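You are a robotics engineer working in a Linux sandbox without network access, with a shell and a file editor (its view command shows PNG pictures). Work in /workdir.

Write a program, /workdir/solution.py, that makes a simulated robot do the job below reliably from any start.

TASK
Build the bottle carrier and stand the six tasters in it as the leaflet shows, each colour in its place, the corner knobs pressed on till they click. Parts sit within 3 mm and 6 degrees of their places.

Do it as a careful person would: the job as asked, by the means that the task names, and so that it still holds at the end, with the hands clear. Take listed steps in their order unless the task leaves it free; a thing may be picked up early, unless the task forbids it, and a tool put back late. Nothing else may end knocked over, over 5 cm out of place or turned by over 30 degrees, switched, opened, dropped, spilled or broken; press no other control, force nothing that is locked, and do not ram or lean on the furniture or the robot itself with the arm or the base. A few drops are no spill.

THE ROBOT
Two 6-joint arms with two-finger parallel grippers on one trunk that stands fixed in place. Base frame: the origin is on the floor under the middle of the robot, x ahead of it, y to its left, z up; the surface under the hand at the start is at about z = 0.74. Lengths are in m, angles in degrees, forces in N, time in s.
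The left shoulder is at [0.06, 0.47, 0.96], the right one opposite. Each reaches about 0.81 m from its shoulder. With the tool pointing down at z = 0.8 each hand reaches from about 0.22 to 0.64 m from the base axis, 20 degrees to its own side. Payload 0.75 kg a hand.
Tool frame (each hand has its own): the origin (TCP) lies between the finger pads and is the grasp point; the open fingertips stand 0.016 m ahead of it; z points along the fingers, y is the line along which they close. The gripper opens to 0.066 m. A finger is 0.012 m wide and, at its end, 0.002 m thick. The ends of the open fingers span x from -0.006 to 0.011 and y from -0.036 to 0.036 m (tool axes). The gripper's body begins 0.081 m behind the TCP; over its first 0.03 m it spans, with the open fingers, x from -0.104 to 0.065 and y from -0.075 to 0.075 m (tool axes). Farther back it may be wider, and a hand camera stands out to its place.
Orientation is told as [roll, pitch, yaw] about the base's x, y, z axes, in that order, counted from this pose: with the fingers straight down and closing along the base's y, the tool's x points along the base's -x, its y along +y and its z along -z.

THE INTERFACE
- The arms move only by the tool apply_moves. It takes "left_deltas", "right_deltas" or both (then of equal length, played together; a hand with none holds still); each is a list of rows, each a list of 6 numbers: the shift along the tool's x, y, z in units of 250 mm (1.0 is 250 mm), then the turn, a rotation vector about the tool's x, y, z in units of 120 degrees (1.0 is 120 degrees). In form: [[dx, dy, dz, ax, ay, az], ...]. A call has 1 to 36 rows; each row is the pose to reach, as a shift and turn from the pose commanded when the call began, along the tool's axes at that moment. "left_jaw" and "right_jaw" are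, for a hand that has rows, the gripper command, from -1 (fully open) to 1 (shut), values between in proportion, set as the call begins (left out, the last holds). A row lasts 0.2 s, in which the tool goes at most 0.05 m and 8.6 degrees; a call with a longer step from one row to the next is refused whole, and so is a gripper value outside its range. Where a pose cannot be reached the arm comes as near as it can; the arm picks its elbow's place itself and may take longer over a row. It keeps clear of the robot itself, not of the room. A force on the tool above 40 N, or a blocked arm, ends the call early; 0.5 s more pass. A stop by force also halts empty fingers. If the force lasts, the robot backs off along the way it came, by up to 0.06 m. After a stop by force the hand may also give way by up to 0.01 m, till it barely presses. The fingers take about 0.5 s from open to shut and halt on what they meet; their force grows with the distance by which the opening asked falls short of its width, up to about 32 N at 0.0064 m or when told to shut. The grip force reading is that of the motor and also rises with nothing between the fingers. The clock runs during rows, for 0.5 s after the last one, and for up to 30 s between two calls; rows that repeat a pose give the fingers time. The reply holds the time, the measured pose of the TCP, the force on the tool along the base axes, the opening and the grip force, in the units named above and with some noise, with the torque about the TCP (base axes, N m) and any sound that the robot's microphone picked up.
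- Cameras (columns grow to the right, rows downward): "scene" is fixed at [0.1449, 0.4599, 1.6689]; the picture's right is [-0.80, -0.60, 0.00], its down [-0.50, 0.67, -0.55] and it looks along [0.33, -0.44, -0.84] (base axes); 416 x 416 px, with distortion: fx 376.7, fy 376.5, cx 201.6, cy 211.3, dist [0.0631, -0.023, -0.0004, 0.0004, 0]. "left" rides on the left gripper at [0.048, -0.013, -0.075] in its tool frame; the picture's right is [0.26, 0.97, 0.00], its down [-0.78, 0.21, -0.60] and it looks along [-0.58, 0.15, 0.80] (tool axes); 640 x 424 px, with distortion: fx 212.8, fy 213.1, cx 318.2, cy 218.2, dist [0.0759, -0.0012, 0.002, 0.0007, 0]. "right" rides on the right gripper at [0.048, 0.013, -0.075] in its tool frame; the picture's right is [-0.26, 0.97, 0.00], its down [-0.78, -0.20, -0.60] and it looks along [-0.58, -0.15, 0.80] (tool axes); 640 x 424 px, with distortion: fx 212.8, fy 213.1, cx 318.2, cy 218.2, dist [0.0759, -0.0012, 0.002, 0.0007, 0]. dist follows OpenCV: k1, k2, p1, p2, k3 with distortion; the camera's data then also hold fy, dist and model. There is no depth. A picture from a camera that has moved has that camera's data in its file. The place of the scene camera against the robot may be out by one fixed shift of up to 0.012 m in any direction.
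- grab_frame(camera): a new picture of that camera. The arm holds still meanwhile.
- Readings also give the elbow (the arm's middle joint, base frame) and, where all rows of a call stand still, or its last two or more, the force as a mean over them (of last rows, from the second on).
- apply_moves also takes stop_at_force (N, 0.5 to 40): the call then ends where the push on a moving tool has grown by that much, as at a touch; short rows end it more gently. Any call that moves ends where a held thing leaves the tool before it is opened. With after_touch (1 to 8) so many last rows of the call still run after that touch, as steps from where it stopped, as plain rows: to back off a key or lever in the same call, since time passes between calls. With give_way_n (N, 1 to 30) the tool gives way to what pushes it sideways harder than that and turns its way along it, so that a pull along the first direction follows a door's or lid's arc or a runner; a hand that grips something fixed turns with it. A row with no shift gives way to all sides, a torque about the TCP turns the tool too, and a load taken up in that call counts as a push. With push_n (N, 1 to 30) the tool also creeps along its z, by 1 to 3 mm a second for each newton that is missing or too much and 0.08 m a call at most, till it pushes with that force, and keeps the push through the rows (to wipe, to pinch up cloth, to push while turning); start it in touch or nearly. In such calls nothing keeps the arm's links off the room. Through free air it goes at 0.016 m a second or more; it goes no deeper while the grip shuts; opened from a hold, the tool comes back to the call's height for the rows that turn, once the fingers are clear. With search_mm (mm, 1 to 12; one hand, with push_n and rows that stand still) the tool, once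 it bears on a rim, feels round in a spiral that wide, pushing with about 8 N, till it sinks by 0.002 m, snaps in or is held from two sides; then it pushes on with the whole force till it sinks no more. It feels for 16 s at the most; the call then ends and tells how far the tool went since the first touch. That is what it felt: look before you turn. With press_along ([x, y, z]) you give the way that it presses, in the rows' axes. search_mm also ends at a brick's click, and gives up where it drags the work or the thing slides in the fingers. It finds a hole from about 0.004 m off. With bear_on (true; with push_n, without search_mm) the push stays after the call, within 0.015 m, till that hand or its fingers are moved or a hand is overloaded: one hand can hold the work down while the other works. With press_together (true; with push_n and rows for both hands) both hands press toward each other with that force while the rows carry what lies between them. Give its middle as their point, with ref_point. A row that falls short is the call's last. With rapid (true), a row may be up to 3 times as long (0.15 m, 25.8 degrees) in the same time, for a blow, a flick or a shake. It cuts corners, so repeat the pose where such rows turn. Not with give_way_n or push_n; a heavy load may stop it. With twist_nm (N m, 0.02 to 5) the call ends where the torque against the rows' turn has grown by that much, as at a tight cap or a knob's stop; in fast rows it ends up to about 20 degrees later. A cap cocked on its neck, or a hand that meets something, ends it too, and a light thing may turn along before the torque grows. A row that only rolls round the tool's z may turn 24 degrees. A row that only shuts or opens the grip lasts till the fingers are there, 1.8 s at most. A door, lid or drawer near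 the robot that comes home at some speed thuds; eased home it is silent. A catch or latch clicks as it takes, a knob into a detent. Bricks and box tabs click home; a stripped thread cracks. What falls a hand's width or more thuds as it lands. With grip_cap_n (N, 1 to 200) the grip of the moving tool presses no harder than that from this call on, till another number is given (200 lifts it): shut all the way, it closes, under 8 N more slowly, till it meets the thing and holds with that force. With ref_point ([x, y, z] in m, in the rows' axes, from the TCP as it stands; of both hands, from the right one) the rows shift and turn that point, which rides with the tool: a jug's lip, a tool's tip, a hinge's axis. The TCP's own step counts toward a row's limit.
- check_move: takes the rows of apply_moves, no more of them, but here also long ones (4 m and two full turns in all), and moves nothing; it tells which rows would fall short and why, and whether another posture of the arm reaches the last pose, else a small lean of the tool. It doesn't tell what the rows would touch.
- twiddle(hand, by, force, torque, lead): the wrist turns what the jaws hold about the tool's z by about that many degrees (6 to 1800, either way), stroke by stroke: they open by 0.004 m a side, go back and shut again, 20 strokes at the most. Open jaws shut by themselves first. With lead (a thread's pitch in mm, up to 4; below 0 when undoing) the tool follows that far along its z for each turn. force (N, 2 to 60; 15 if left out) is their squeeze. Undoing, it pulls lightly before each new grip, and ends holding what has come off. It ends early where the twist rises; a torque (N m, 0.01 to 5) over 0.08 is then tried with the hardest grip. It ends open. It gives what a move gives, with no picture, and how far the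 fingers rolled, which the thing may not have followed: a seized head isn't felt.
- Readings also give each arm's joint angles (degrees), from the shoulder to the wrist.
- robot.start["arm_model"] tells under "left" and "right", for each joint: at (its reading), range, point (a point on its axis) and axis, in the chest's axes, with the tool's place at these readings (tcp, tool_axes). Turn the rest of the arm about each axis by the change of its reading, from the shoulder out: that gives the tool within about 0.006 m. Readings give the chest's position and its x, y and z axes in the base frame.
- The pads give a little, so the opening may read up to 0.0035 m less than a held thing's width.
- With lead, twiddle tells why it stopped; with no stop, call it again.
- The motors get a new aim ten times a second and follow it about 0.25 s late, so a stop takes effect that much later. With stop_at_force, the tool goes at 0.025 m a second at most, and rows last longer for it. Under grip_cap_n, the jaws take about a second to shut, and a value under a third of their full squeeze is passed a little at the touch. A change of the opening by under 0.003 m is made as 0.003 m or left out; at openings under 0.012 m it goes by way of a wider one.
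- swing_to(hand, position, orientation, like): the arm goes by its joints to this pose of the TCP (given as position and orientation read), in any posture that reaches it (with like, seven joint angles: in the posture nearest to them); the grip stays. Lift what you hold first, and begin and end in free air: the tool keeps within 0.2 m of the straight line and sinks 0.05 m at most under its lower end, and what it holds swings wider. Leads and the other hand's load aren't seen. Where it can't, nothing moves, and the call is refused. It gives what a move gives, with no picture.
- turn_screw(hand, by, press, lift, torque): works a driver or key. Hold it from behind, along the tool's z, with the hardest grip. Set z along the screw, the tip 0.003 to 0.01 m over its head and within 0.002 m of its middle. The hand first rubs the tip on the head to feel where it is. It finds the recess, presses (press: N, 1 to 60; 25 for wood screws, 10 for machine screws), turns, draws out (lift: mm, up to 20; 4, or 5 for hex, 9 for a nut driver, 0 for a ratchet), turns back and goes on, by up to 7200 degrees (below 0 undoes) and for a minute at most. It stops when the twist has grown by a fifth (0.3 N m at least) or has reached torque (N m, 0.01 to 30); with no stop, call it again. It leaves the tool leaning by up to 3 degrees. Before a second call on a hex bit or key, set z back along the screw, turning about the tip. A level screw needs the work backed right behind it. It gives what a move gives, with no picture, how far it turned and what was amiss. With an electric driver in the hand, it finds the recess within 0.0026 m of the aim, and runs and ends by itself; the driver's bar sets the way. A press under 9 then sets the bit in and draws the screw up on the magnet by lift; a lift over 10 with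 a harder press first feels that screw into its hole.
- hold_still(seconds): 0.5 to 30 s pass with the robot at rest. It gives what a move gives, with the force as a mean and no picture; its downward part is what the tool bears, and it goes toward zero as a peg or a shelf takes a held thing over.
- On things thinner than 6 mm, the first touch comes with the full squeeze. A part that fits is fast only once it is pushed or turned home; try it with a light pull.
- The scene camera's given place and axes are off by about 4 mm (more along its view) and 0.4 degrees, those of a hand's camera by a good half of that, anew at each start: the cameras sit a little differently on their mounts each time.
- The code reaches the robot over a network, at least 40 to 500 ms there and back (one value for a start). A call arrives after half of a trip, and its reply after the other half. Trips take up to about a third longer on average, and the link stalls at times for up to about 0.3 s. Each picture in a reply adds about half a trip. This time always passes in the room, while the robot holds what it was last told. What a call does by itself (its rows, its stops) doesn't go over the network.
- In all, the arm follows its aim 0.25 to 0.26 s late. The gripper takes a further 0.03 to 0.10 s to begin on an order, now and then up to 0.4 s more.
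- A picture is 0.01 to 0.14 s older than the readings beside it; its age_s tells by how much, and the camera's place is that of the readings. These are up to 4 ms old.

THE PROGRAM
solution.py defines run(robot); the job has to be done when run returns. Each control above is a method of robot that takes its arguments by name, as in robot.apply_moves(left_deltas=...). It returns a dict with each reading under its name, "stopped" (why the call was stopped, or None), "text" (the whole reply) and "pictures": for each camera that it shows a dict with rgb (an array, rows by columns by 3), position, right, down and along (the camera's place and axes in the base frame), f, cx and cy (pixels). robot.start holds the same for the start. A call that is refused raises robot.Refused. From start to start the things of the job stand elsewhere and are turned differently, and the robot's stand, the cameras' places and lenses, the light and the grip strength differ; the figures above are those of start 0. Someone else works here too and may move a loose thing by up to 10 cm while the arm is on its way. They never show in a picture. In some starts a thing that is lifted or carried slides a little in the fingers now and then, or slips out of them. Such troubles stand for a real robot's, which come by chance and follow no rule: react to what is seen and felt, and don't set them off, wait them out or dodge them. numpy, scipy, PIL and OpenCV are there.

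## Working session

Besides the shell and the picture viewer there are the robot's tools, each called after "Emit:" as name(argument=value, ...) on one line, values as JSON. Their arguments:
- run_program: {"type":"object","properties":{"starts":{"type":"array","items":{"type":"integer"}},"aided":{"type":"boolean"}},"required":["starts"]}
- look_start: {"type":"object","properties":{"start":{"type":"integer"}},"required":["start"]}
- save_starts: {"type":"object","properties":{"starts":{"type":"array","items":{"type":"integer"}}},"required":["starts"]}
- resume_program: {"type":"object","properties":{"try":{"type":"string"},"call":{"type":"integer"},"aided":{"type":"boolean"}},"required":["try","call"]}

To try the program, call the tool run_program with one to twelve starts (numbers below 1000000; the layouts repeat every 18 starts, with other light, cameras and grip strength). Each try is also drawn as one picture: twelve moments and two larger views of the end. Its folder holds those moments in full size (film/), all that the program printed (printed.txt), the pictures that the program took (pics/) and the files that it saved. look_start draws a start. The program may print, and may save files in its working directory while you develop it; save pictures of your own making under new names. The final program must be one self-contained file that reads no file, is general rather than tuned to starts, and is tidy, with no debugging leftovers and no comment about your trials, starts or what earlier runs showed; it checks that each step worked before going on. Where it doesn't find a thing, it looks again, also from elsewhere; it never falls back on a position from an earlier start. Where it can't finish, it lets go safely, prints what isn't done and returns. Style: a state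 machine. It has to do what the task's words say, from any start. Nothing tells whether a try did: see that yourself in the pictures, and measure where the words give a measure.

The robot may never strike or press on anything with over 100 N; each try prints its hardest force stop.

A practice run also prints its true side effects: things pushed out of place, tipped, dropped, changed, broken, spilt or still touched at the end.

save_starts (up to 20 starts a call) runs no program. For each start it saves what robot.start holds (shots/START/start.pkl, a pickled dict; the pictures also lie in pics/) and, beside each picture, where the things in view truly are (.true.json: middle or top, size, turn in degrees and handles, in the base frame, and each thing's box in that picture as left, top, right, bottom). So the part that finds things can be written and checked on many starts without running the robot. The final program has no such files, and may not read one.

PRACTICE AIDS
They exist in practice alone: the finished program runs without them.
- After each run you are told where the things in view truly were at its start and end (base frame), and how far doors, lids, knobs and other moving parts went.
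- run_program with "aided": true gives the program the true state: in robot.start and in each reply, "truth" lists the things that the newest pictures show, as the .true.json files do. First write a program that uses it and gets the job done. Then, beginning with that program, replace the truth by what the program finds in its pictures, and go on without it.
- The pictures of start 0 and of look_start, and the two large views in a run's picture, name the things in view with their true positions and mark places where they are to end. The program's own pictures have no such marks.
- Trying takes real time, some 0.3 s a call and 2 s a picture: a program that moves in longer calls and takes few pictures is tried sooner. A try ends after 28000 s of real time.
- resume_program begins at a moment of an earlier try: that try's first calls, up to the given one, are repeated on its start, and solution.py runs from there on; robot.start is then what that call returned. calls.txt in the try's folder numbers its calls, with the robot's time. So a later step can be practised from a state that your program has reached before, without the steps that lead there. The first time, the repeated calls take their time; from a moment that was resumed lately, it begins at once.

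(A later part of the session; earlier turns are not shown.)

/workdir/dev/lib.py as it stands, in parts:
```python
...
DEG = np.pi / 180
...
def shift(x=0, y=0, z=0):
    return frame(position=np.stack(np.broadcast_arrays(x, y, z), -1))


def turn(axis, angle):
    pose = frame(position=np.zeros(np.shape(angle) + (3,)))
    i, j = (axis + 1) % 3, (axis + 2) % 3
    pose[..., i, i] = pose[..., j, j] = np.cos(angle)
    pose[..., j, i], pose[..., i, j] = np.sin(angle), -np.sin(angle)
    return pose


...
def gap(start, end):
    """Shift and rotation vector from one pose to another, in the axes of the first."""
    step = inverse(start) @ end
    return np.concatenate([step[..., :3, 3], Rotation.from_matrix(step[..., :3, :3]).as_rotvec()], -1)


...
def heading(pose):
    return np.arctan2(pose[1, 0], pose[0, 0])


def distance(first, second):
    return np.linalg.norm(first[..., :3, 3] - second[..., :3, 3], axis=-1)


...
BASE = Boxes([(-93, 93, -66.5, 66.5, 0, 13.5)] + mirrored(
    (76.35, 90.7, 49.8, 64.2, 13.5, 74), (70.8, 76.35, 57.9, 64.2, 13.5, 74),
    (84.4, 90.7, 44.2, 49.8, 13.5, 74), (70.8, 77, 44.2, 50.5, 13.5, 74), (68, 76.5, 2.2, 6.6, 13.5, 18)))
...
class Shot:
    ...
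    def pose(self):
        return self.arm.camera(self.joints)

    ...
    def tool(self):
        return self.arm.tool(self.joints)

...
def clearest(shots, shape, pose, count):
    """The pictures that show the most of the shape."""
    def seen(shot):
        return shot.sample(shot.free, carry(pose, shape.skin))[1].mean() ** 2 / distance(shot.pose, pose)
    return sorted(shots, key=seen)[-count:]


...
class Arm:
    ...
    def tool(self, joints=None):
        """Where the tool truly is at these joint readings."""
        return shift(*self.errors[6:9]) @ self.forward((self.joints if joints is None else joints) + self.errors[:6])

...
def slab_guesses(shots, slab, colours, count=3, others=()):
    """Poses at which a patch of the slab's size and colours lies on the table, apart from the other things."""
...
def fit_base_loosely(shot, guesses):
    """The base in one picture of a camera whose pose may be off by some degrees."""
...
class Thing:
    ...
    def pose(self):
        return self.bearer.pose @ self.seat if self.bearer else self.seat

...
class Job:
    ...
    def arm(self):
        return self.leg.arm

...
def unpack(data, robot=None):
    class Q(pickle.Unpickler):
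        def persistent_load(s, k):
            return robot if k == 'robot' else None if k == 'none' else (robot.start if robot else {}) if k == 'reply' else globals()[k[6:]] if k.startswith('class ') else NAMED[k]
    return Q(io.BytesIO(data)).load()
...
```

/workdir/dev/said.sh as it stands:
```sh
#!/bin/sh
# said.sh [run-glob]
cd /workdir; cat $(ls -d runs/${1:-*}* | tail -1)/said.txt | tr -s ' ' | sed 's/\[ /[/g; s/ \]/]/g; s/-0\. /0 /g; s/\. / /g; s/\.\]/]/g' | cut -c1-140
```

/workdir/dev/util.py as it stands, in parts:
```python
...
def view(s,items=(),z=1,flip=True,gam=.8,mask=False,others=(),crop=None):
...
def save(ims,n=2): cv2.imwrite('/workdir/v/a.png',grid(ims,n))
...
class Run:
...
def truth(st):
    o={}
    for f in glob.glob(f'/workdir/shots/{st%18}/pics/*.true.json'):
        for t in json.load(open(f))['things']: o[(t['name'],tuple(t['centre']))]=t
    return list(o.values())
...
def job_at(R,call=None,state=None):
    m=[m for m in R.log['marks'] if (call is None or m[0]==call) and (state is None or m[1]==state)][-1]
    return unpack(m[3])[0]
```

View /workdir/v/a.png

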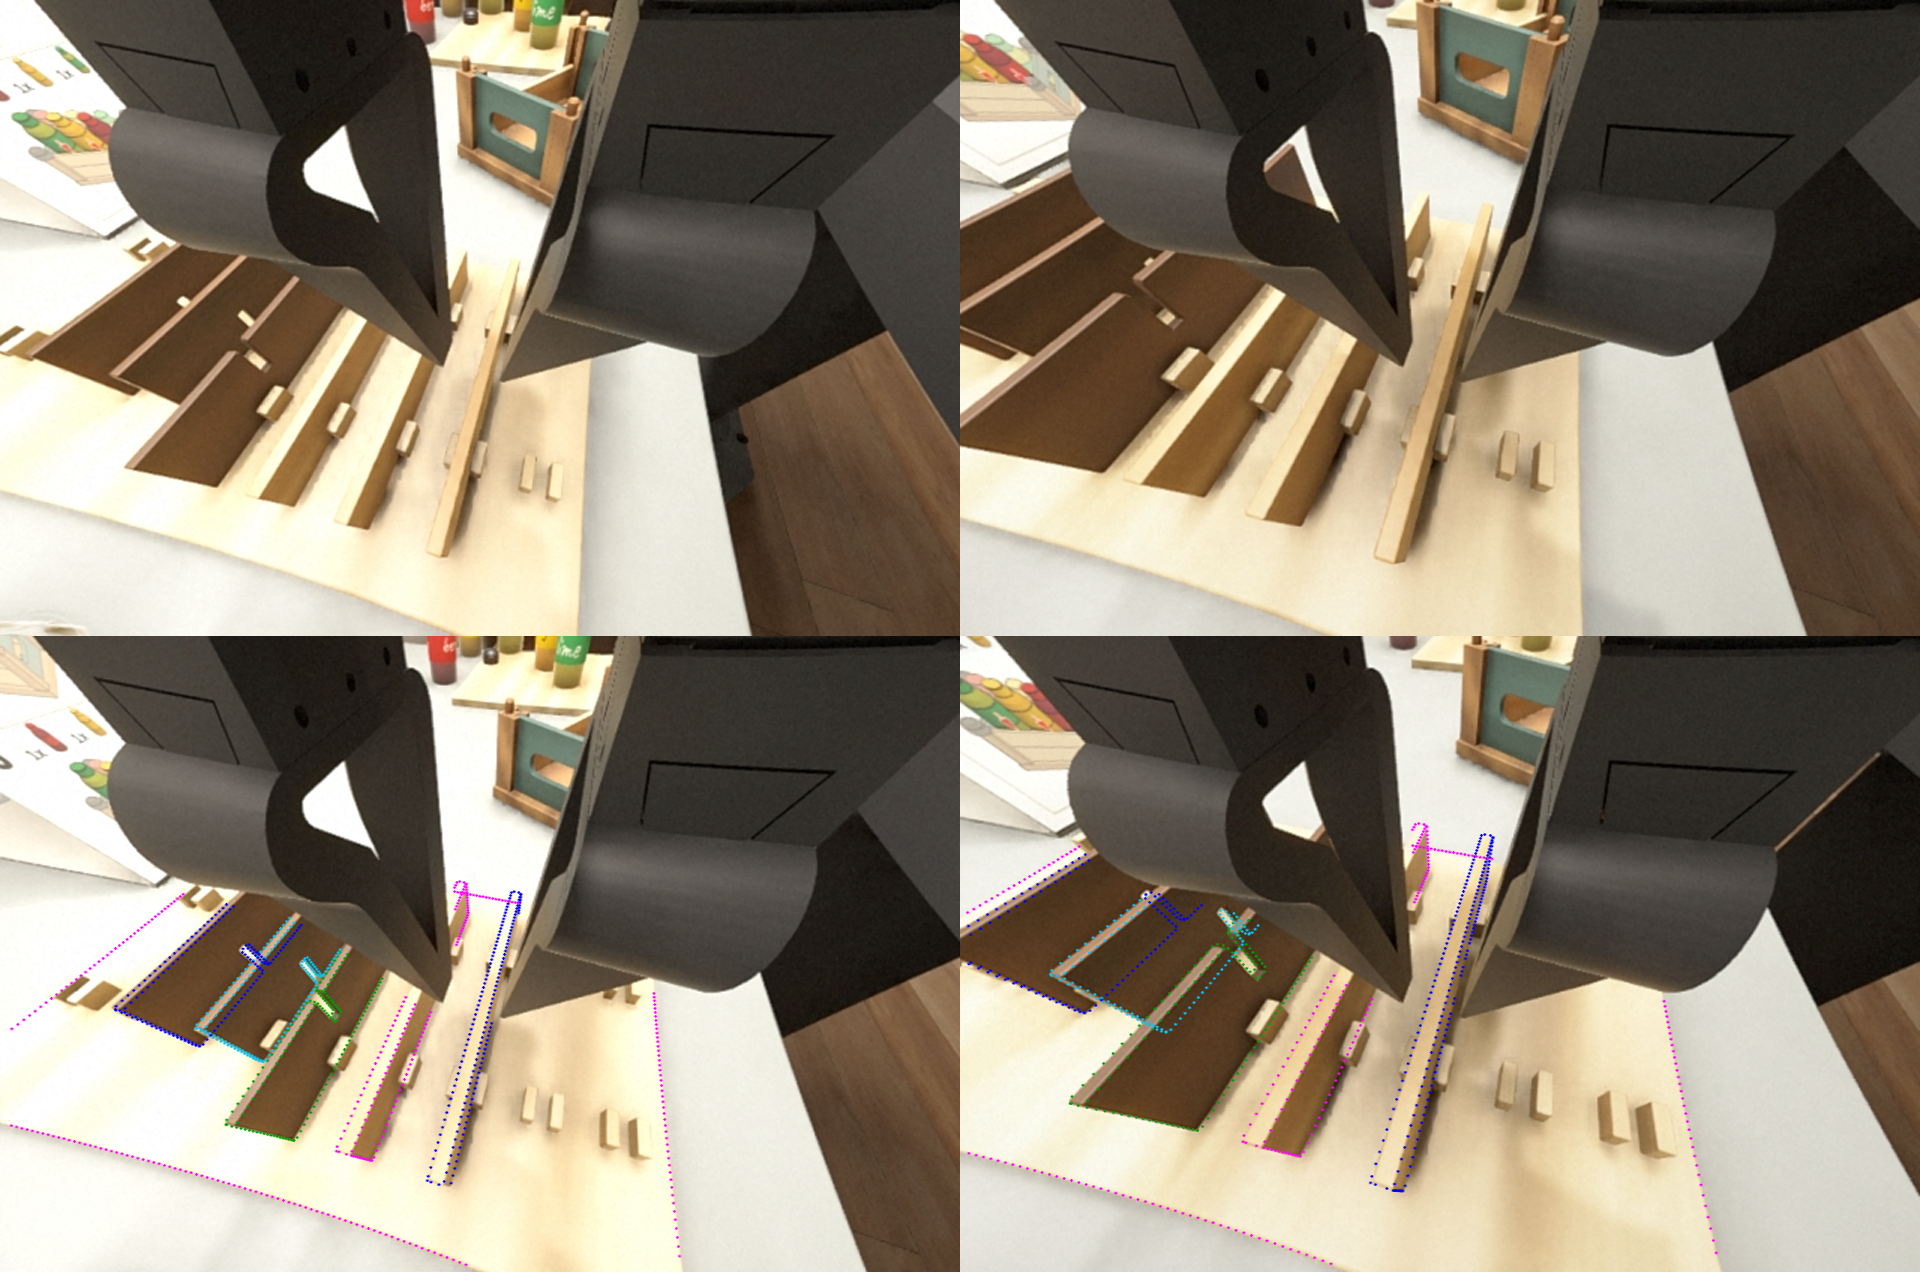

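```bash
cd /workdir; export OMP_NUM_THREADS=1; cat > dev/t_a.py <<'E'
from util import *
for st in (0,5):
    R=Run(30,st)
    for m in R.log['marks']:
        if m[1]=='recover':
            J=unpack(m[3])[0]; print(st,m[0],J.left.opening, J.leg and (gap(J.scene.rack.pose,J.arm.tool()@shift(.00475,0,.0155))*U)[:3])
E
cd dev; python t_a.py; cd ..; dev/said.sh 030_start1 | awk 'NR>60' | grep -v "^\[.*\(bring\|inspect\|aim\|dip\|lower\|choose\)" | cut -c1-110 | head -230
```

```text
0 230 0.0178 [-27.68 -71.24  19.55]
0 284 0.0178 [-27.04 -73.02  20.57]
0 337 0.0178 [-27.2  -35.42  19.58]
0 427 0.0178 [-28.46 -72.59  19.35]
5 50 0.066 None
5 220 0.0177 [ -28.22 -143.37   20.82]
5 335 0.0177 [-27.37 -71.83  19.97]
5 388 0.0177 [-27.97 -36.44  19.67]
 pic73 n199 [0.1 0.6 54.3 0.7 -0.4 0] B0.79 [-0.9 1.5 0.2] H0.81 F 0.2 T dz0 t0
 pic74 n201 [-0.2 -0.7 37 0 0.1 -0.1] B0.82 [0.3 0.1 0.1] H0.72 F -1.8 T dz0 t1
 pic75 n203 [0.5 -0.8 0.5 0 -0.4 -0.1] B0.79 [0 -0.1 -0.1] H0.81 F 3.1 T dz0 t0
[204 check slat l pic76]
 find_again pic77 0.97 229 [-0.2 -0.6 -1.4 0.7 0.2 -0.1]
[210 pick slat l pic78]
 find_again pic78 0.88 177 [0.6 3.3 0.3 -0.4 -0.3 -0]
 find_again pic79 0.90 292 [0 0 -0.1 0.1 -0.1 -0]
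 pic80 n225 [23.3 -2 78.3 0.1 0 -0.3] B0.85 [-0.3 1.7 0.3] H0.75 F -1.0 T dz-1 t1
 pic81 n232 [0.8 -1.2 69.7 -1 -0.4 0.3] B0.83 [0.1 0 -0.2] H0.73 F -2.6 T dz-0 t1
 pic82 n238 [2 -3.3 74.6 -1.3 -0.7 -0.1] B0.86 [0 0.3 0.1] H0.74 F 0.0 T dz-1 t1
 pic83 n240 [1.2 0.1 52 0.3 -4.4 0] B0.86 [-0.5 0.5 -0.1] H0.70 [0.2 1.7 -4.6] F 0.0 T dz1 t5
 pic84 n243 [21 1.1 76.9 0 6.5 0.3] B0.81 [-0.2 1.2 -0.1] H0.75 [-1.3 -4.5 6.5] F -1.5 T dz3 t3
 pic85 n249 [1.1 -2.2 69.4 -1 -0.5 0.4] B0.85 [-0.3 0.3 -0.1] H0.70 F -2.1 T dz4 t4
 pic86 n251 [3.4 -3.3 63.2 -0.8 -0.7 0.6] B0.89 [0.1 0.2 -0] H0.82 F 6.6 T dz1 t1
 pic87 n254 [24.2 0.6 82.4 -0.3 0.8 0] B0.88 [0.2 -0.3 0.2] H0.79 F -0.1 T dz1 t1
 pic88 n259 [0.8 -2.4 69.3 -0.9 -0.5 0.3] B0.87 [-0.5 0.1 -0.2] H0.75 F -1.4 T dz1 t1
 pic89 n261 [-0.9 0.2 51.2 0.6 3.5 0.2] B0.85 [-0.5 1 -0] H0.74 [0 -0.1 3.5] F -1.3 T dz-2 t5
 pic90 n263 [0.8 -0.7 38.1 -0.2 -0.5 0.1] B0.80 [-0.1 -0.5 0.1] H0.83 F -1.5 T dz-1 t1
 pic91 n266 [0.9 -0.3 0.8 0.2 -0.1 -0] B0.76 [0.1 -1.3 -0] H0.78 F 2.4 T dz-0 t0
 pic92 n268 [-0.2 0.2 6.2 0.5 0.1 -0] B0.77 [-0.1 0.2 0.1] H0.67 F -0.4 T dz0 t0
 pic93 n271 [-0.2 0.1 0.4 -0.2 0 0.1] B0.79 [0.3 -0.2 -0.1] H0.76 F 1.6 T dz-0 t0
[272 check slat l pic94]
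 find_again pic95 1.00 220 [0.8 -0.4 -2.3 2.8 -0.2 0.2]
[278 pick slat l pic96]
 find_again pic96 0.79 146 [-0.1 2.3 0.2 -0.3 -0.2 -0.2]
 find_again pic97 0.84 294 [0 0.2 -0.2 0.2 0 -0.1]
 pic98 n291 [22.7 2.8 49.2 0.6 0.4 -0.5] B0.77 [-0.8 -0.3 0.4] H0.93 F -0.9 T dz0 t1
 pic99 n302 [1.6 -3 40.5 -1.1 -0.6 0] B0.74 [0.6 0.6 -0] H0.84 F -0.7 T dz0 t2
 pic100 n304 [-1.2 -1.2 24 -0.2 5.9 0.6] B0.77 [-0.1 -0.2 -0.3] H0.86 [-0.7 -2.9 5.7] F 3.1 T dz1 t5
 pic101 n307 [22.7 -1.7 54.4 -0.3 -0.9 -0.7] B0.71 [0.7 -0.1 0.4] H0.93 F -0.8 T dz-0 t1
 pic102 n320 [2.3 -3.7 44.2 -1.2 -1 -0] B0.79 [-1 0.1 -0.3] H0.79 F -1.1 T dz0 t2
 pic103 n322 [0.9 -2.2 31.5 0.1 -0.2 -0.1] B0.82 [0.2 0.2 0.1] H0.84 F 8.2 T dz1 t0
 pic104 n325 [21.6 2.2 48.8 0.2 2.6 -0.7] B0.74 [-1.1 -0.2 0.7] H0.76 [-0.5 -2.1 2.2] F -1.1 T dz2 t1
 pic105 n334 [0.8 -2.3 42.6 -1.3 -0.6 0.8] B0.80 [0.3 -0.2 -0.8] H0.81 F -3.1 T dz3 t3
 pic106 n339 [2.9 -3.9 47 -1.7 -3.4 -0.2] B0.72 [0.9 0.3 0.2] H0.88 [0.5 2.3 -2.4] F -1.2 T dz0 t3
 pic107 n342 [20.9 2.2 52 0.5 0.2 0.1] B0.76 [1.4 -0.3 -0.1] H0.92 F 0.4 T dz1 t1
 pic108 n346 [1.8 -3 42.8 -1.2 -0.8 0.2] B0.77 [-0.2 0 -0.3] H0.88 F -1.9 T dz-0 t1
 pic109 n348 [0.2 -2 31.9 -0.1 -0.1 0.1] B0.74 [0.2 0.1 0.1] H0.84 F 6.3 T dz1 t0
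 pic110 n351 [22.4 0.2 52.2 -0.2 0.1 0.1] B0.74 [-0.2 0.2 0.1] H0.85 F -1.1 T dz0 t0
 pic111 n355 [4.1 -4 44.4 -1.2 -0.8 0] B0.77 [-1.2 -0.2 -0.1] H0.76 F -1.9 T dz0 t1
 pic112 n359 [2.9 -4.1 43.6 -1.3 -0.8 -0.1] B0.79 [-0.1 0 -0] H0.77 F -2.0 T dz0 t1
 pic113 n361 [2 -2.6 31.9 -0.2 -0.2 -0] B0.80 [-0.1 0 -0.1] H0.86 F 9.9 T dz1 t0
 pic114 n364 [22.2 2.3 53.3 0.2 -0.7 -0.5] B0.70 [0.6 -0.1 0.4] H0.96 F -1.2 T dz-1 t0
 pic115 n374 [1.7 -2.2 44.1 -1.2 -0.8 0.2] B0.77 [-0.5 0 -0.3] H0.81 F -1.6 T dz-1 t2
 pic116 n376 [-1.4 0.6 20.8 0.7 2.6 0.1] B0.78 [-0.3 1.5 0.1] H0.81 [-0.4 -1.9 2.1] F 0.0 T dz1 t1
 pic117 n378 [-0.9 0.5 8.7 0 -0.2 0.3] B0.76 [-0.4 -0.1 -0.1] H0.67 F -1.3 T dz2 t1
 pic118 n381 [0.4 -1 0.2 -0.3 -0.3 -0.3] B0.74 [0.3 -0.1 0.4] H0.50 F 3.6 T dz2 t1
[382 check slat l pic119]
 find_again pic120 0.97 348 [-0.1 -0.2 -1.1 1.9 -0.1 0.3]
[388 pick slat l pic121]
 find_again pic121 0.84 142 [0.2 3.1 -0.3 0 0.2 -0.1]
 find_again pic122 0.88 291 [-0.1 0 -0.2 -0.1 0 -0]
 pic123 n403 [21.2 0.3 46.9 0.5 0.5 -0.4] B0.86 [0 0.5 0.3] H0.87 F -2.0 T dz-1 t1
 pic124 n411 [1.5 -2.7 40.9 -0.9 -0.5 0.1] B0.90 [-0.5 0 -0.2] H0.75 F -1.6 T dz-1 t1
 pic125 n413 [0.7 0 21 0.9 -0.3 0.1] B0.84 [-0.3 1.1 -0] H0.71 F 0.9 T dz-2 t1
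 pic126 n415 [0.5 -0.1 5.1 0.1 0 0.1] B0.83 [0 0.2 0] H0.64 F -1.8 T dz-1 t1
 pic127 n418 [0.8 -0.4 0.1 -0.3 -0.2 -0.2] B0.82 [0.2 -0.5 0.1] H0.64 F 2.9 T dz-0 t0
[419 check slat l pic128]
 find_again pic129 0.99 242 [0 -0.1 -0.9 2.7 0 -0]
[425 pick long divider l pic130]
 find_again pic130 0.73 257 [-0.3 5.8 0.4 -1.2 0.1 -0]
 find_again pic131 0.92 498 [-0.2 -1.2 -0.4 -3.9 0.1 0]
 pic132 n437 [23.2 0.1 81.2 0.1 -0.1 -0.1] B0.81 [0.3 0 0.1] H0.97 F 0.3 T dz-0 t0
 pic133 n444 [2 -2.1 72.8 -1.2 -0.6 0.3] B0.81 [-0.4 -0.3 -0.2] H0.75 F -0.8 T dz-1 t1
 pic134 n452 [1.3 -3 73.9 -1.2 -0.8 0] B0.83 [-0.1 0.2 0.1] H0.80 F -0.7 T dz-0 t1
 pic135 n454 [-2.7 2.3 50.1 1 0.9 0.1] B0.76 [0.2 0.1 -0] H0.88 F -1.7 T dz0 t1
 pic136 n456 [0.2 0.1 38.2 0 0.2 0.1] B0.76 [0 0 -0] H0.75 F -0.4 T dz0 t0
 pic137 n458 [0.5 -0.6 -0.4 -0.1 0 -0] B0.64 [0 -0.1 0.1] H0.55 F 0.9 T dz0 t0
[459 check long divider l pic138]
 find_again pic139 0.80 384 [0.9 1.3 -0.8 -1.8 0.1 0]
[465 pick short divider l pic140]
 find_again pic140 0.88 139 [0 0 -0.1 -0.7 -0.1 -0.2]
 find_again pic141 0.77 280 [-0.3 0.1 -0.5 0.5 0.1 -0.1]
 pic142 n476 [21.8 -0.4 79.9 0.3 -0.1 -0.4] B0.70 [-0.1 0 0.2] H0.73 F -0.2 T dz2 t0
 pic143 n481 [-3.7 -1.8 75.5 -0.6 1.5 0.1] B0.81 [0.1 0.2 -0.1] H0.79 F -0.8 T dz2 t2
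 pic144 n483 [1.6 1.6 50 0.7 -0.9 0.2] B0.76 [0 -0.1 -0] H0.83 F -1.1 T dz2 t1
 pic145 n485 [-0.2 -0.5 35.4 0.1 -0.2 0] B0.76 [0 0 0] H0.84 F -2.1 T dz3 t0
 pic146 n487 [-0.4 -0.3 -1.7 0.1 0.1 0.1] B0.84 [-0.2 0 -0] H0.78 F -0.3 T dz2 t1
[488 check short divider l pic147]
 find_again pic148 0.83 207 [-0.8 -0.3 0.1 -0.2 0 0.3]
[494 pick short divider l pic149]
 find_again pic149 0.66 137 [-0.3 -0.4 0.3 -0.5 -0.1 -0.1]
 find_again pic150 0.70 317 [0.5 2.2 -0.4 -4 0.1 0.3]
 pic151 n505 [22.5 -0.8 81.2 0.2 0.1 -0.1] B0.75 [0 0.4 0.1] H0.76 F -1.5 T dz0 t0
 pic152 n510 [-3.6 -1.5 74.6 -0.7 1.2 0] B0.77 [0.1 0 0] H0.79 F -0.7 T dz-0 t1
 pic153 n512 [1.7 1.4 49.2 0.7 -1.4 0] B0.81 [0.1 0.1 0] H0.84 F -0.7 T dz2 t1
 pic154 n514 [-0.7 0.5 38.1 0.1 0.3 -0] B0.79 [0 -0.1 0] H0.76 F -1.3 T dz2 t1
 pic155 n516 [0.8 0.2 -0.3 0 -0.2 0] B0.77 [0.2 -0.1 0] H0.64 F -0.5 T dz1 t1
[517 check short divider l pic156]
 find_again pic157 0.67 261 [0.4 -0.6 0.1 -0.3 0 0.3]
[523 pick knob r pic158]
 find_again pic158 1.00 69 [-0.3 0.2 -3.3 -1.9 -0.2 0]
 find_again pic159 0.83 140 [0.1 -0.4 1 -0.7 -0.8 0]
 pic160 n535 [-0.6 0.4 23.7 0 -0.8 0.1] B0.82 [-0.4 0.1 0.1] H0.77 F 0.9 
 pic161 n540 [0.4 1.2 16 0.3 -0.3 -0.2] B0.82 [0.1 0.4 0.1] H0.65 F -0.2 
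 pic162 n542 [0.1 -0.9 1.2 -1 0.4 -0.4] B0.83 [-1 -0.5 0.2] H0.67 F -0.5 
 pic163 n544 [0.3 -0.3 1.1 0.1 -0.1 0.2] B0.82 [0.1 0.1 -0] H0.66 F 2.3 
[545 press knob r pic164]
 press 10.0 [-1.2, -4.6, 13.7] [0 -0.2 -0.3]
 SOUND heard: snap
 press 14.0 [1.6, 3.3, 18.0] [-0.1 -0.3 -1.4]
 press -0.0 [-1.7, -2.4, 0.6] [-0.2 -0.8 -1]
[555 check knob r pic165]
 find_again pic166 0.83 177 [-0.3 0 1.3 -0.4 1.9 -0]
[561 pick knob r pic167]
 find_again pic167 0.97 71 [-0.5 0 -3 -0.6 -1.9 -0]
 find_again pic168 0.95 142 [0.2 -0.1 0.5 1.5 -2.3 0]
 pic169 n574 [1.1 -1.4 18.5 1.2 -2 -0.3] B0.83 [0.3 -0.2 0.1] H0.77 F 0.5 
 pic170 n576 [0.8 0.8 5.1 -0.7 0.2 0.4] B0.89 [-0.3 -0.4 -0.1] H0.78 F -4.0 
 pic171 n578 [0.6 0.2 4.2 -0.5 -0.1 0.3] B0.89 [0.1 0 0.1] H0.80 F 0.3 
 pic172 n581 [0.2 -0.6 -1.2 -0.3 0.5 0.3] B0.84 [-0.2 0.9 -0.3] H0.76 F -0.2 
[582 press knob r pic173]
 press 10.0 [0.0, -1.6, 13.6] [-0.1 -0.5 -0.5]
 SOUND heard: snap
 press 14.0 [-1.8, -3.9, 17.0] [-0.1 -0.7 -1.6]
 press -0.0 [1.8, 3.3, -0.9] [1.3 1 -0.5]
[592 check knob r pic174]
 find_again pic175 0.91 181 [-0.3 -0.3 0.5 0.2 -1.3 -0]
[598 pick knob r pic176]
 find_again pic176 0.72 89 [0.3 0.1 -5.2 1 1.9 -0]
 find_again pic177 0.61 177 [-0.6 0.2 3.7 -0.3 2.5 -0]
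 pic178 n612 [-2.1 1.1 24.4 1.8 1.6 0.4] B0.77 [-0.1 -0.1 -0.1] H0.79 [-1.2 2.1 1.3] F -0.2 
 pic179 n623 [1.9 0.5 17.6 0.3 -0.6 0.2] B0.81 [0 -0.3 -0.1] H0.78 F -0.1 
 pic180 n625 [0.4 -0.1 2.4 0 0.8 0.8] B0.78 [-0.4 -0.4 -0.6] H0.78 F 3.1 
 pic181 n628 [0.2 -0.1 2.1 0 -0.2 0.2] B0.81 [0.2 0.1 0] H0.80 F 3.6 
[629 press knob r pic182]
 press 10.0 [-6.3, -6.6, 10.1] [-0.4 -0.1 -0.5]
 SOUND heard: snap
 press 14.0 [-3.0, -3.8, 12.5] [0.3 0 -1.5]
 press -0.0 [-3.4, -4.9, -1.1] [-0.3 -1.3 -0.8]
[638 check knob r pic183]
 find_again pic184 0.94 181 [-0.3 -0.2 1.1 0.4 1.2 -0]
[644 pick green bottle r pic185]
 find_again pic185 0.88 222 [-0.8 0.2 1.7 -0.6 0 0]
 find_again pic186 0.86 451 [-0.1 0 0.1 0.2 -0.1 -0]
[653 set_down green bottle r pic187]
 find_again pic188 0.82 218 [-0.5 -0.1 3.8 -0.2 -0.9 -0]
[660 pick knob r pic189]
 find_again pic189 1.00 79 [-0.1 0.4 -3.3 -0.3 -0.3 0]
 find_again pic190 0.98 165 [0 0 0.7 -0.6 -0.2 -0]
 pic191 n675 [1.4 -1.4 20.7 0.3 -4.4 0.4] B0.77 [-0.4 -0.4 -0.5] H0.98 F -1.5 
 pic192 n677 [0.9 -0.9 6.9 -0.6 -0.3 0.6] B0.72 [0.2 0.3 -0.1] H0.89 F -2.5 
 pic193 n679 [-0.5 -1.1 0.6 -0.8 -0.6 0.7] B0.71 [-1.1 -1 -0.1] H0.92 F 0.3 
 pic194 n681 [-0.6 -0.8 0.5 0 0.1 -0.1] B0.66 [0.1 0.3 0] H0.78 F 2.0 
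[682 press knob r pic195]
 press 10.0 [-3.1, -4.9, 13.9] [-0.5 -0.8 -1.5]
 SOUND heard: snap
 press 14.0 [-1.0, -1.2, 15.9] [-0.4 -0.1 -1.9]
 press -0.0 [-3.9, -4.2, -0.5] [-0.5 -0.4 -1.1]
[691 check knob r pic196]
 find_again pic197 0.92 177 [-0.4 0.4 0.4 -0.9 -1.3 -0]
[698 pick red bottle r pic198]
 find_again pic198 0.93 174 [0.1 0.6 2.9 0.9 0.8 -0]
 find_again pic199 0.88 364 [0.3 0 -1.3 0 -0.3 0]
 pic200 n712 [1 -2 79.5 -0.5 -0.7 0.3] B0.89 [0.4 0.3 -0] H0.90 F -0.6 T dz-1 t1
 pic201 n718 [-2.5 0.3 70.1 0.5 1 0.1] B0.89 [0 0.2 0] H0.88 F -0.6 T dz1 t1
 pic202 n720 [3.2 -2.6 50.3 -0.4 -1 0.1] B0.89 [-0.2 -0.2 -0] H0.82 F -1.7 T dz0 t1
 pic203 n722 [0.3 -0.7 37.5 0.1 -0.1 -0.1] B0.85 [0 0.1 -0] H0.83 F -3.2 T dz-0 t0
 pic204 n724 [-1.4 -0.4 -0.8 0 0.1 -0.2] B0.83 [0 -0.2 0] H0.65 F -0.5 T dz0 t1
[725 check red bottle r pic205]
 find_again pic206 0.58 385 [-0.8 -0.9 0.3 0.5 1.3 -0]
[732 pick yellow bottle r pic207]
 find_again pic207 0.92 132 [0.1 -0.6 1.2 -0.3 -0.6 0]
 find_again pic208 0.87 266 [0.3 -0.3 0.9 -0.5 -0.6 -0]
 pic209 n744 [2.9 -3 76.9 -1.3 -1.5 0.6] B0.74 [0 0.1 -0.1] H0.92 F -5.1 T dz-2 t0
 pic210 n748 [-0.8 0.5 65.1 0.2 0.4 0.1] B0.75 [-0.1 0.3 0] H0.77 F -1.4 T dz-5 t2
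 pic211 n750 [3 -0.8 48 -0.3 -0.8 0.1] B0.72 [-0.1 -0.1 0] H0.88 F -1.1 T dz-2 t1
 pic212 n752 [1.1 -1.1 36.1 -0.2 -0.4 0.1] B0.73 [-0.1 0.2 0] H0.88 F -1.7 T dz-2 t1
 pic213 n755 [0.5 -0.9 2.9 0.4 -1.8 0] B0.78 [0 -0.3 -0] H0.87 [1.9 0.3 -2.4] F 1.3 T dz-3 t1
 pic214 n757 [0.4 -1.2 4.7 -0.1 -0.1 -0.3] B0.72 [0.2 0 0] H0.81 F -2.5 T dz-2 t2
 pic215 n760 [-2.1 -0.4 2.2 -0.3 -0.5 0.2] B0.79 [-0.2 0.2 -0] H0.88 F 0.4 T dz-2 t0
 pic216 n762 [0.6 -1 3.7 -0.1 -0.3 0.1] B0.75 [0 0 -0.1] H0.83 F -2.0 T dz-2 t1
 pic217 n765 [-3.3 0.7 2.5 0.2 0.7 -0.2] B0.74 [0.1 -0.1 0.1] H0.71 F 2.4 T dz-2 t1
 pic218 n767 [2.1 0.2 6.9 0 -1.4 -0.2] B0.73 [0 0 0] H0.88 [1.2 0.8 -1.4] F -1.8 T dz-3 t1
 pic219 n770 [-0.1 1.8 1.7 1 -1.7 -0.3] B0.72 [0 0 0] H0.88 [1.7 -1.6 -2.4] F 4.6 T dz-2 t0
[771 check yellow bottle r pic220]
 find_again pic221 0.64 377 [-1.5 0.3 0.4 0.6 1 -0]
[778 pick green bottle r pic222]
 find_again pic222 0.88 131 [0.2 0.2 -5.3 0.1 -0.2 0]
 find_again pic223 0.88 246 [0.1 -0.4 2.9 -0.8 -0.4 0]
 pic224 n789 [2.1 1.1 78.5 1.4 -0.9 -0.6] B0.83 [0.1 0.3 -0.1] H0.95 [-0.3 1 -0.3] F -2.4 T dz1 t2
 pic225 n791 [-1.9 1.8 69.6 0.3 0.7 0] B0.80 [-0.2 0.2 0] H0.86 F -2.6 T dz2 t0
 pic226 n793 [5.4 -1.9 45.2 -0.6 -1.7 0.2] B0.78 [0 -0.2 -0] H0.93 F -4.3 T dz1 t3
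 pic227 n795 [0.6 -0.9 34.8 -0.1 -0.3 0.2] B0.75 [0.1 0.3 -0.1] H0.81 F -2.5 T dz1 t1
 pic228 n797 [-0.8 -0.6 -1.1 0.1 0 -0] B0.71 [-0.2 -0.2 0.1] H0.70 F -1.2 T dz1 t1
[798 check green bottle r pic229]
 find_again pic230 0.62 345 [1.1 -1.9 0 -0.5 -0.4 0]
[805 pick green bottle r pic231]
 find_again pic231 0.88 217 [0.5 0.3 -0.8 0 0.7 -0]
 find_again pic232 0.83 451 [0.2 -0.3 -1.8 -0.1 0.2 0]
 pic233 n816 [-1.6 1.1 77.2 0.2 -1.1 0.2] B0.75 [0 0.3 0.1] H0.86 F -0.5 T dz-1 t0
 pic234 n820 [2.1 2.5 74.2 1.4 -0.4 -0.1] B0.72 [0.2 -0.2 -0] H0.81 F -1.2 T dz-1 t1
 pic235 n822 [0 -2.1 49 -0.6 0.5 -0.1] B0.70 [-0.3 -0.1 -0] H0.79 F -0.8 T dz-2 t2
 pic236 n824 [-0.4 -1 35.6 -0.3 0 -0.1] B0.69 [0.1 -0.1 0] H0.63 F -2.5 T dz-2 t1
 pic237 n827 [-0.3 1.8 1.7 0.4 -0.1 0.1] B0.68 [-0.1 -0.3 -0] H0.49 F -1.6 T dz-2 t1
[828 check green bottle r pic238]
 find_again pic239 0.65 332 [-0.1 1.8 0.4 2.3 -0.5 0]
[834 pick red bottle l pic240]
 find_again pic240 0.82 180 [0 0 0.3 0.3 0 -0]
 find_again pic241 0.70 363 [0.1 -0.2 -0.3 0.1 -0.2 0]
 pic242 n848 [1.9 2.5 79.2 0.4 -0.9 0.2] B0.69 [0 0.2 -0.1] H0.86 F -5.0 T dz1 t1
 pic243 n853 [-0.6 -3 69.2 -0.9 0.2 0.1] B0.66 [-0.1 0.4 0] H0.84 F -3.6 T dz0 t1
 pic244 n855 [0.2 2.4 51.1 0.9 0.1 0.1] B0.65 [0.2 0.1 -0] H0.79 F -2.3 T dz0 t2
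 pic245 n857 [2.1 0 35.5 0.3 -0.3 0.1] B0.62 [-0.3 -0.1 -0] H0.75 F -1.1 T dz0 t1
 pic246 n860 [-0.4 -0.9 0.1 -0.3 0.2 0.2] B0.60 [0.1 -0.1 0] H0.67 F 2.2 T dz1 t0
[861 check red bottle l pic247]
 find_again pic248 0.68 365 [0.2 0.5 0.9 -1 0.4 0]
[867 pick yellow bottle r pic249]
 find_again pic249 0.77 239 [-0.3 0.5 -1.1 -0.5 1.9 0]
 find_again pic250 0.75 479 [-0.1 0.2 0.1 -0.1 -0.4 -0]
[880 set_down yellow bottle r pic251]
 find_again pic252 0.77 231 [-0.2 0.4 -1.4 -0.6 -2.6 -0]
[888 pick yellow bottle r pic253]
 find_again pic253 0.85 162 [0.1 0 1.3 0.4 1.6 -0]
 find_again pic254 0.75 396 [0.3 0.1 0.3 -0.1 0.6 0]
TROUBLE pick the right arm was stopped: stopped in row 5 (right hand): the held thing left the tool; the comma
[896 recover yellow bottle r pic255]
[904 survey yellow bottle r pic255]
[940 take_stock yellow bottle r pic272]
[945 pick yellow bottle r pic274]
 find_again pic274 0.69 166 [-1.7 2.2 -1.6 0.1 -0.6 -0]
 find_again pic275 0.69 398 [1.1 0.6 1.4 -0.7 0.5 0]
[957 set_down yellow bottle r pic276]
 find_again pic277 0.87 174 [1 0.9 2.5 -0.4 1.3 -0]
[964 pick yellow bottle r pic278]
 find_again pic278 0.84 245 [0 0.4 -0.6 0.2 -1.3 -0]
 find_again pic279 0.81 489 [-0.3 0.1 -0.1 -0.2 -0.2 0]
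 pic280 n976 [-2.3 0.2 82 0.1 0.4 0.3] B0.68 [-0.7 -0.2 -0] H0.82 F -2.2 T dz-1 t2
 pic281 n979 [1.2 1.8 67.2 0.6 -0.6 -0] B0.66 [-0.3 -0.2 0.2] H0.76 F -1.7 T dz-2 t1
```

```bash
cd /workdir; export OMP_NUM_THREADS=1; cat > dev/t_a.py <<'E'
from util import *
R=Run(30,5,final=False)
print([(m[0],m[1],m[2]) for m in R.log['marks'][:8]])
J=job_at(R,50,'recover'); print(J.left.errors[9:]*U)
shots=[R[i] for i in range(6)]
for s in shots: s.arm.errors=J.left.errors
def fb(shots):
  for guess in slab_guesses(shots, BASE, ("base",)):
    print('guess',guess[:2,3],heading(guess)/DEG)
    for shot in clearest(shots, BASE, guess, 3)[::-1]:
        own = slab_guesses([shot], BASE, ("base",), 1)[0]
        found = fit_base_loosely(shot, own @ turn(Z, np.array([0, 15, -15, 30, -30, 90, 60, -60]) * DEG))
        print('  ',shot.number,own[:2,3],heading(own)/DEG,'%.2f'%found.score,found.count,found.pose[:3,3],heading(found.pose)/DEG, distance(found.pose,guess))
        ims.append(view(shot,[(BASE,found.pose)]))
ims=[]
fb(shots)
n=[m[2] for m in R.log['marks'] if m[1]=='recover'][0]
sh=[R[i] for i in range(17,n)]
fb(sh[:2])
save(ims[:3]+ims[9:11]+[view(R[5])],3)
print([t for t in truth(5) if 'base' in t['name']][:1], R.log['errors']['left']*np.r_[[57.3]*6,[1e3]*6,[57.3]*3])
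E
cd dev; python t_a.py
```

```text
[(0, 'start', 0), (2, 'survey', 0), (37, 'calibrate', 17), (50, 'recover', 23), (56, 'survey', 23), (91, 'calibrate', 40), (118, 'take_stock', 52), (118, 'choose', 52)]
[ 1.87 -2.   -0.17  0.01  0.08 -0.04]
guess [0.48 0.06] 14.999999999999998
   3 [0.49 0.05] 65.0 0.70 769 [0.49 0.04 0.72] 62.90989841087146 0.029186743536510247
   2 [0.46 0.07] 59.99999999999999 0.80 1073 [0.46 0.04 0.71] 61.13010266793031 0.04325153808622536
   5 [0.5  0.05] 59.99999999999999 0.46 677 [0.51 0.04 0.74] 60.69307074012944 0.030110657408631024
guess [0.48 0.07] 175.0
   5 [0.5  0.05] 59.99999999999999 0.46 677 [0.51 0.04 0.74] 60.69307074012944 0.037036788867184874
   2 [0.46 0.07] 59.99999999999999 0.80 1073 [0.46 0.04 0.71] 61.13010266793031 0.04361595966652922
   3 [0.49 0.05] 65.0 0.70 769 [0.49 0.04 0.72] 62.90989841087146 0.03496022236404692
guess [0.43 0.29] 84.99999999999999
   0 [0.43 0.07] 94.99999999999999 0.30 277 [0.43 0.06 0.73] 35.765776599515696 0.22477953713935914
   2 [0.46 0.07] 59.99999999999999 0.80 1073 [0.46 0.04 0.71] 61.13010266793031 0.25060478327408053
   5 [0.5  0.05] 59.99999999999999 0.46 677 [0.51 0.04 0.74] 60.69307074012944 0.25424409442197504
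guess [0.49 0.04] 65.0
   18 [0.48 0.05] 65.0 0.43 796 [0.47 0.05 0.74] 51.35176012236136 0.017482799636512298
   17 [0.5  0.04] 59.99999999999999 0.49 976 [0.5  0.03 0.73] 61.87956117384539 0.014814137577830238
guess [0.5  0.04] 175.0
   18 [0.48 0.05] 65.0 0.43 796 [0.47 0.05 0.74] 51.35176012236136 0.028433475292572327
   17 [0.5  0.04] 59.99999999999999 0.49 976 [0.5  0.03 0.73] 61.87956117384539 0.008862177291409198
guess [0.74 0.02] 45.0
   18 [0.48 0.05] 65.0 0.43 796 [0.47 0.05 0.74] 51.35176012236136 0.2655415712842289
   17 [0.5  0.04] 59.99999999999999 0.49 976 [0.5  0.03 0.73] 61.87956117384539 0.2401723115850172
[{'name': 'carrier base', 'centre': [0.488, 0.016, 0.782], 'size': [0.186, 0.133, 0.084], 'yaw': -114.0, 'tilt': 0, 'foot_top_z': [0.74, 0.824], 'box': [198, 114, 312, 249]}] [ 1.12  0.03 -0.57 -3.86 -1.5  -3.54  3.34  2.85 -0.22  2.19 -2.04 -0.28 -0.09 -0.07 -0.06]
```

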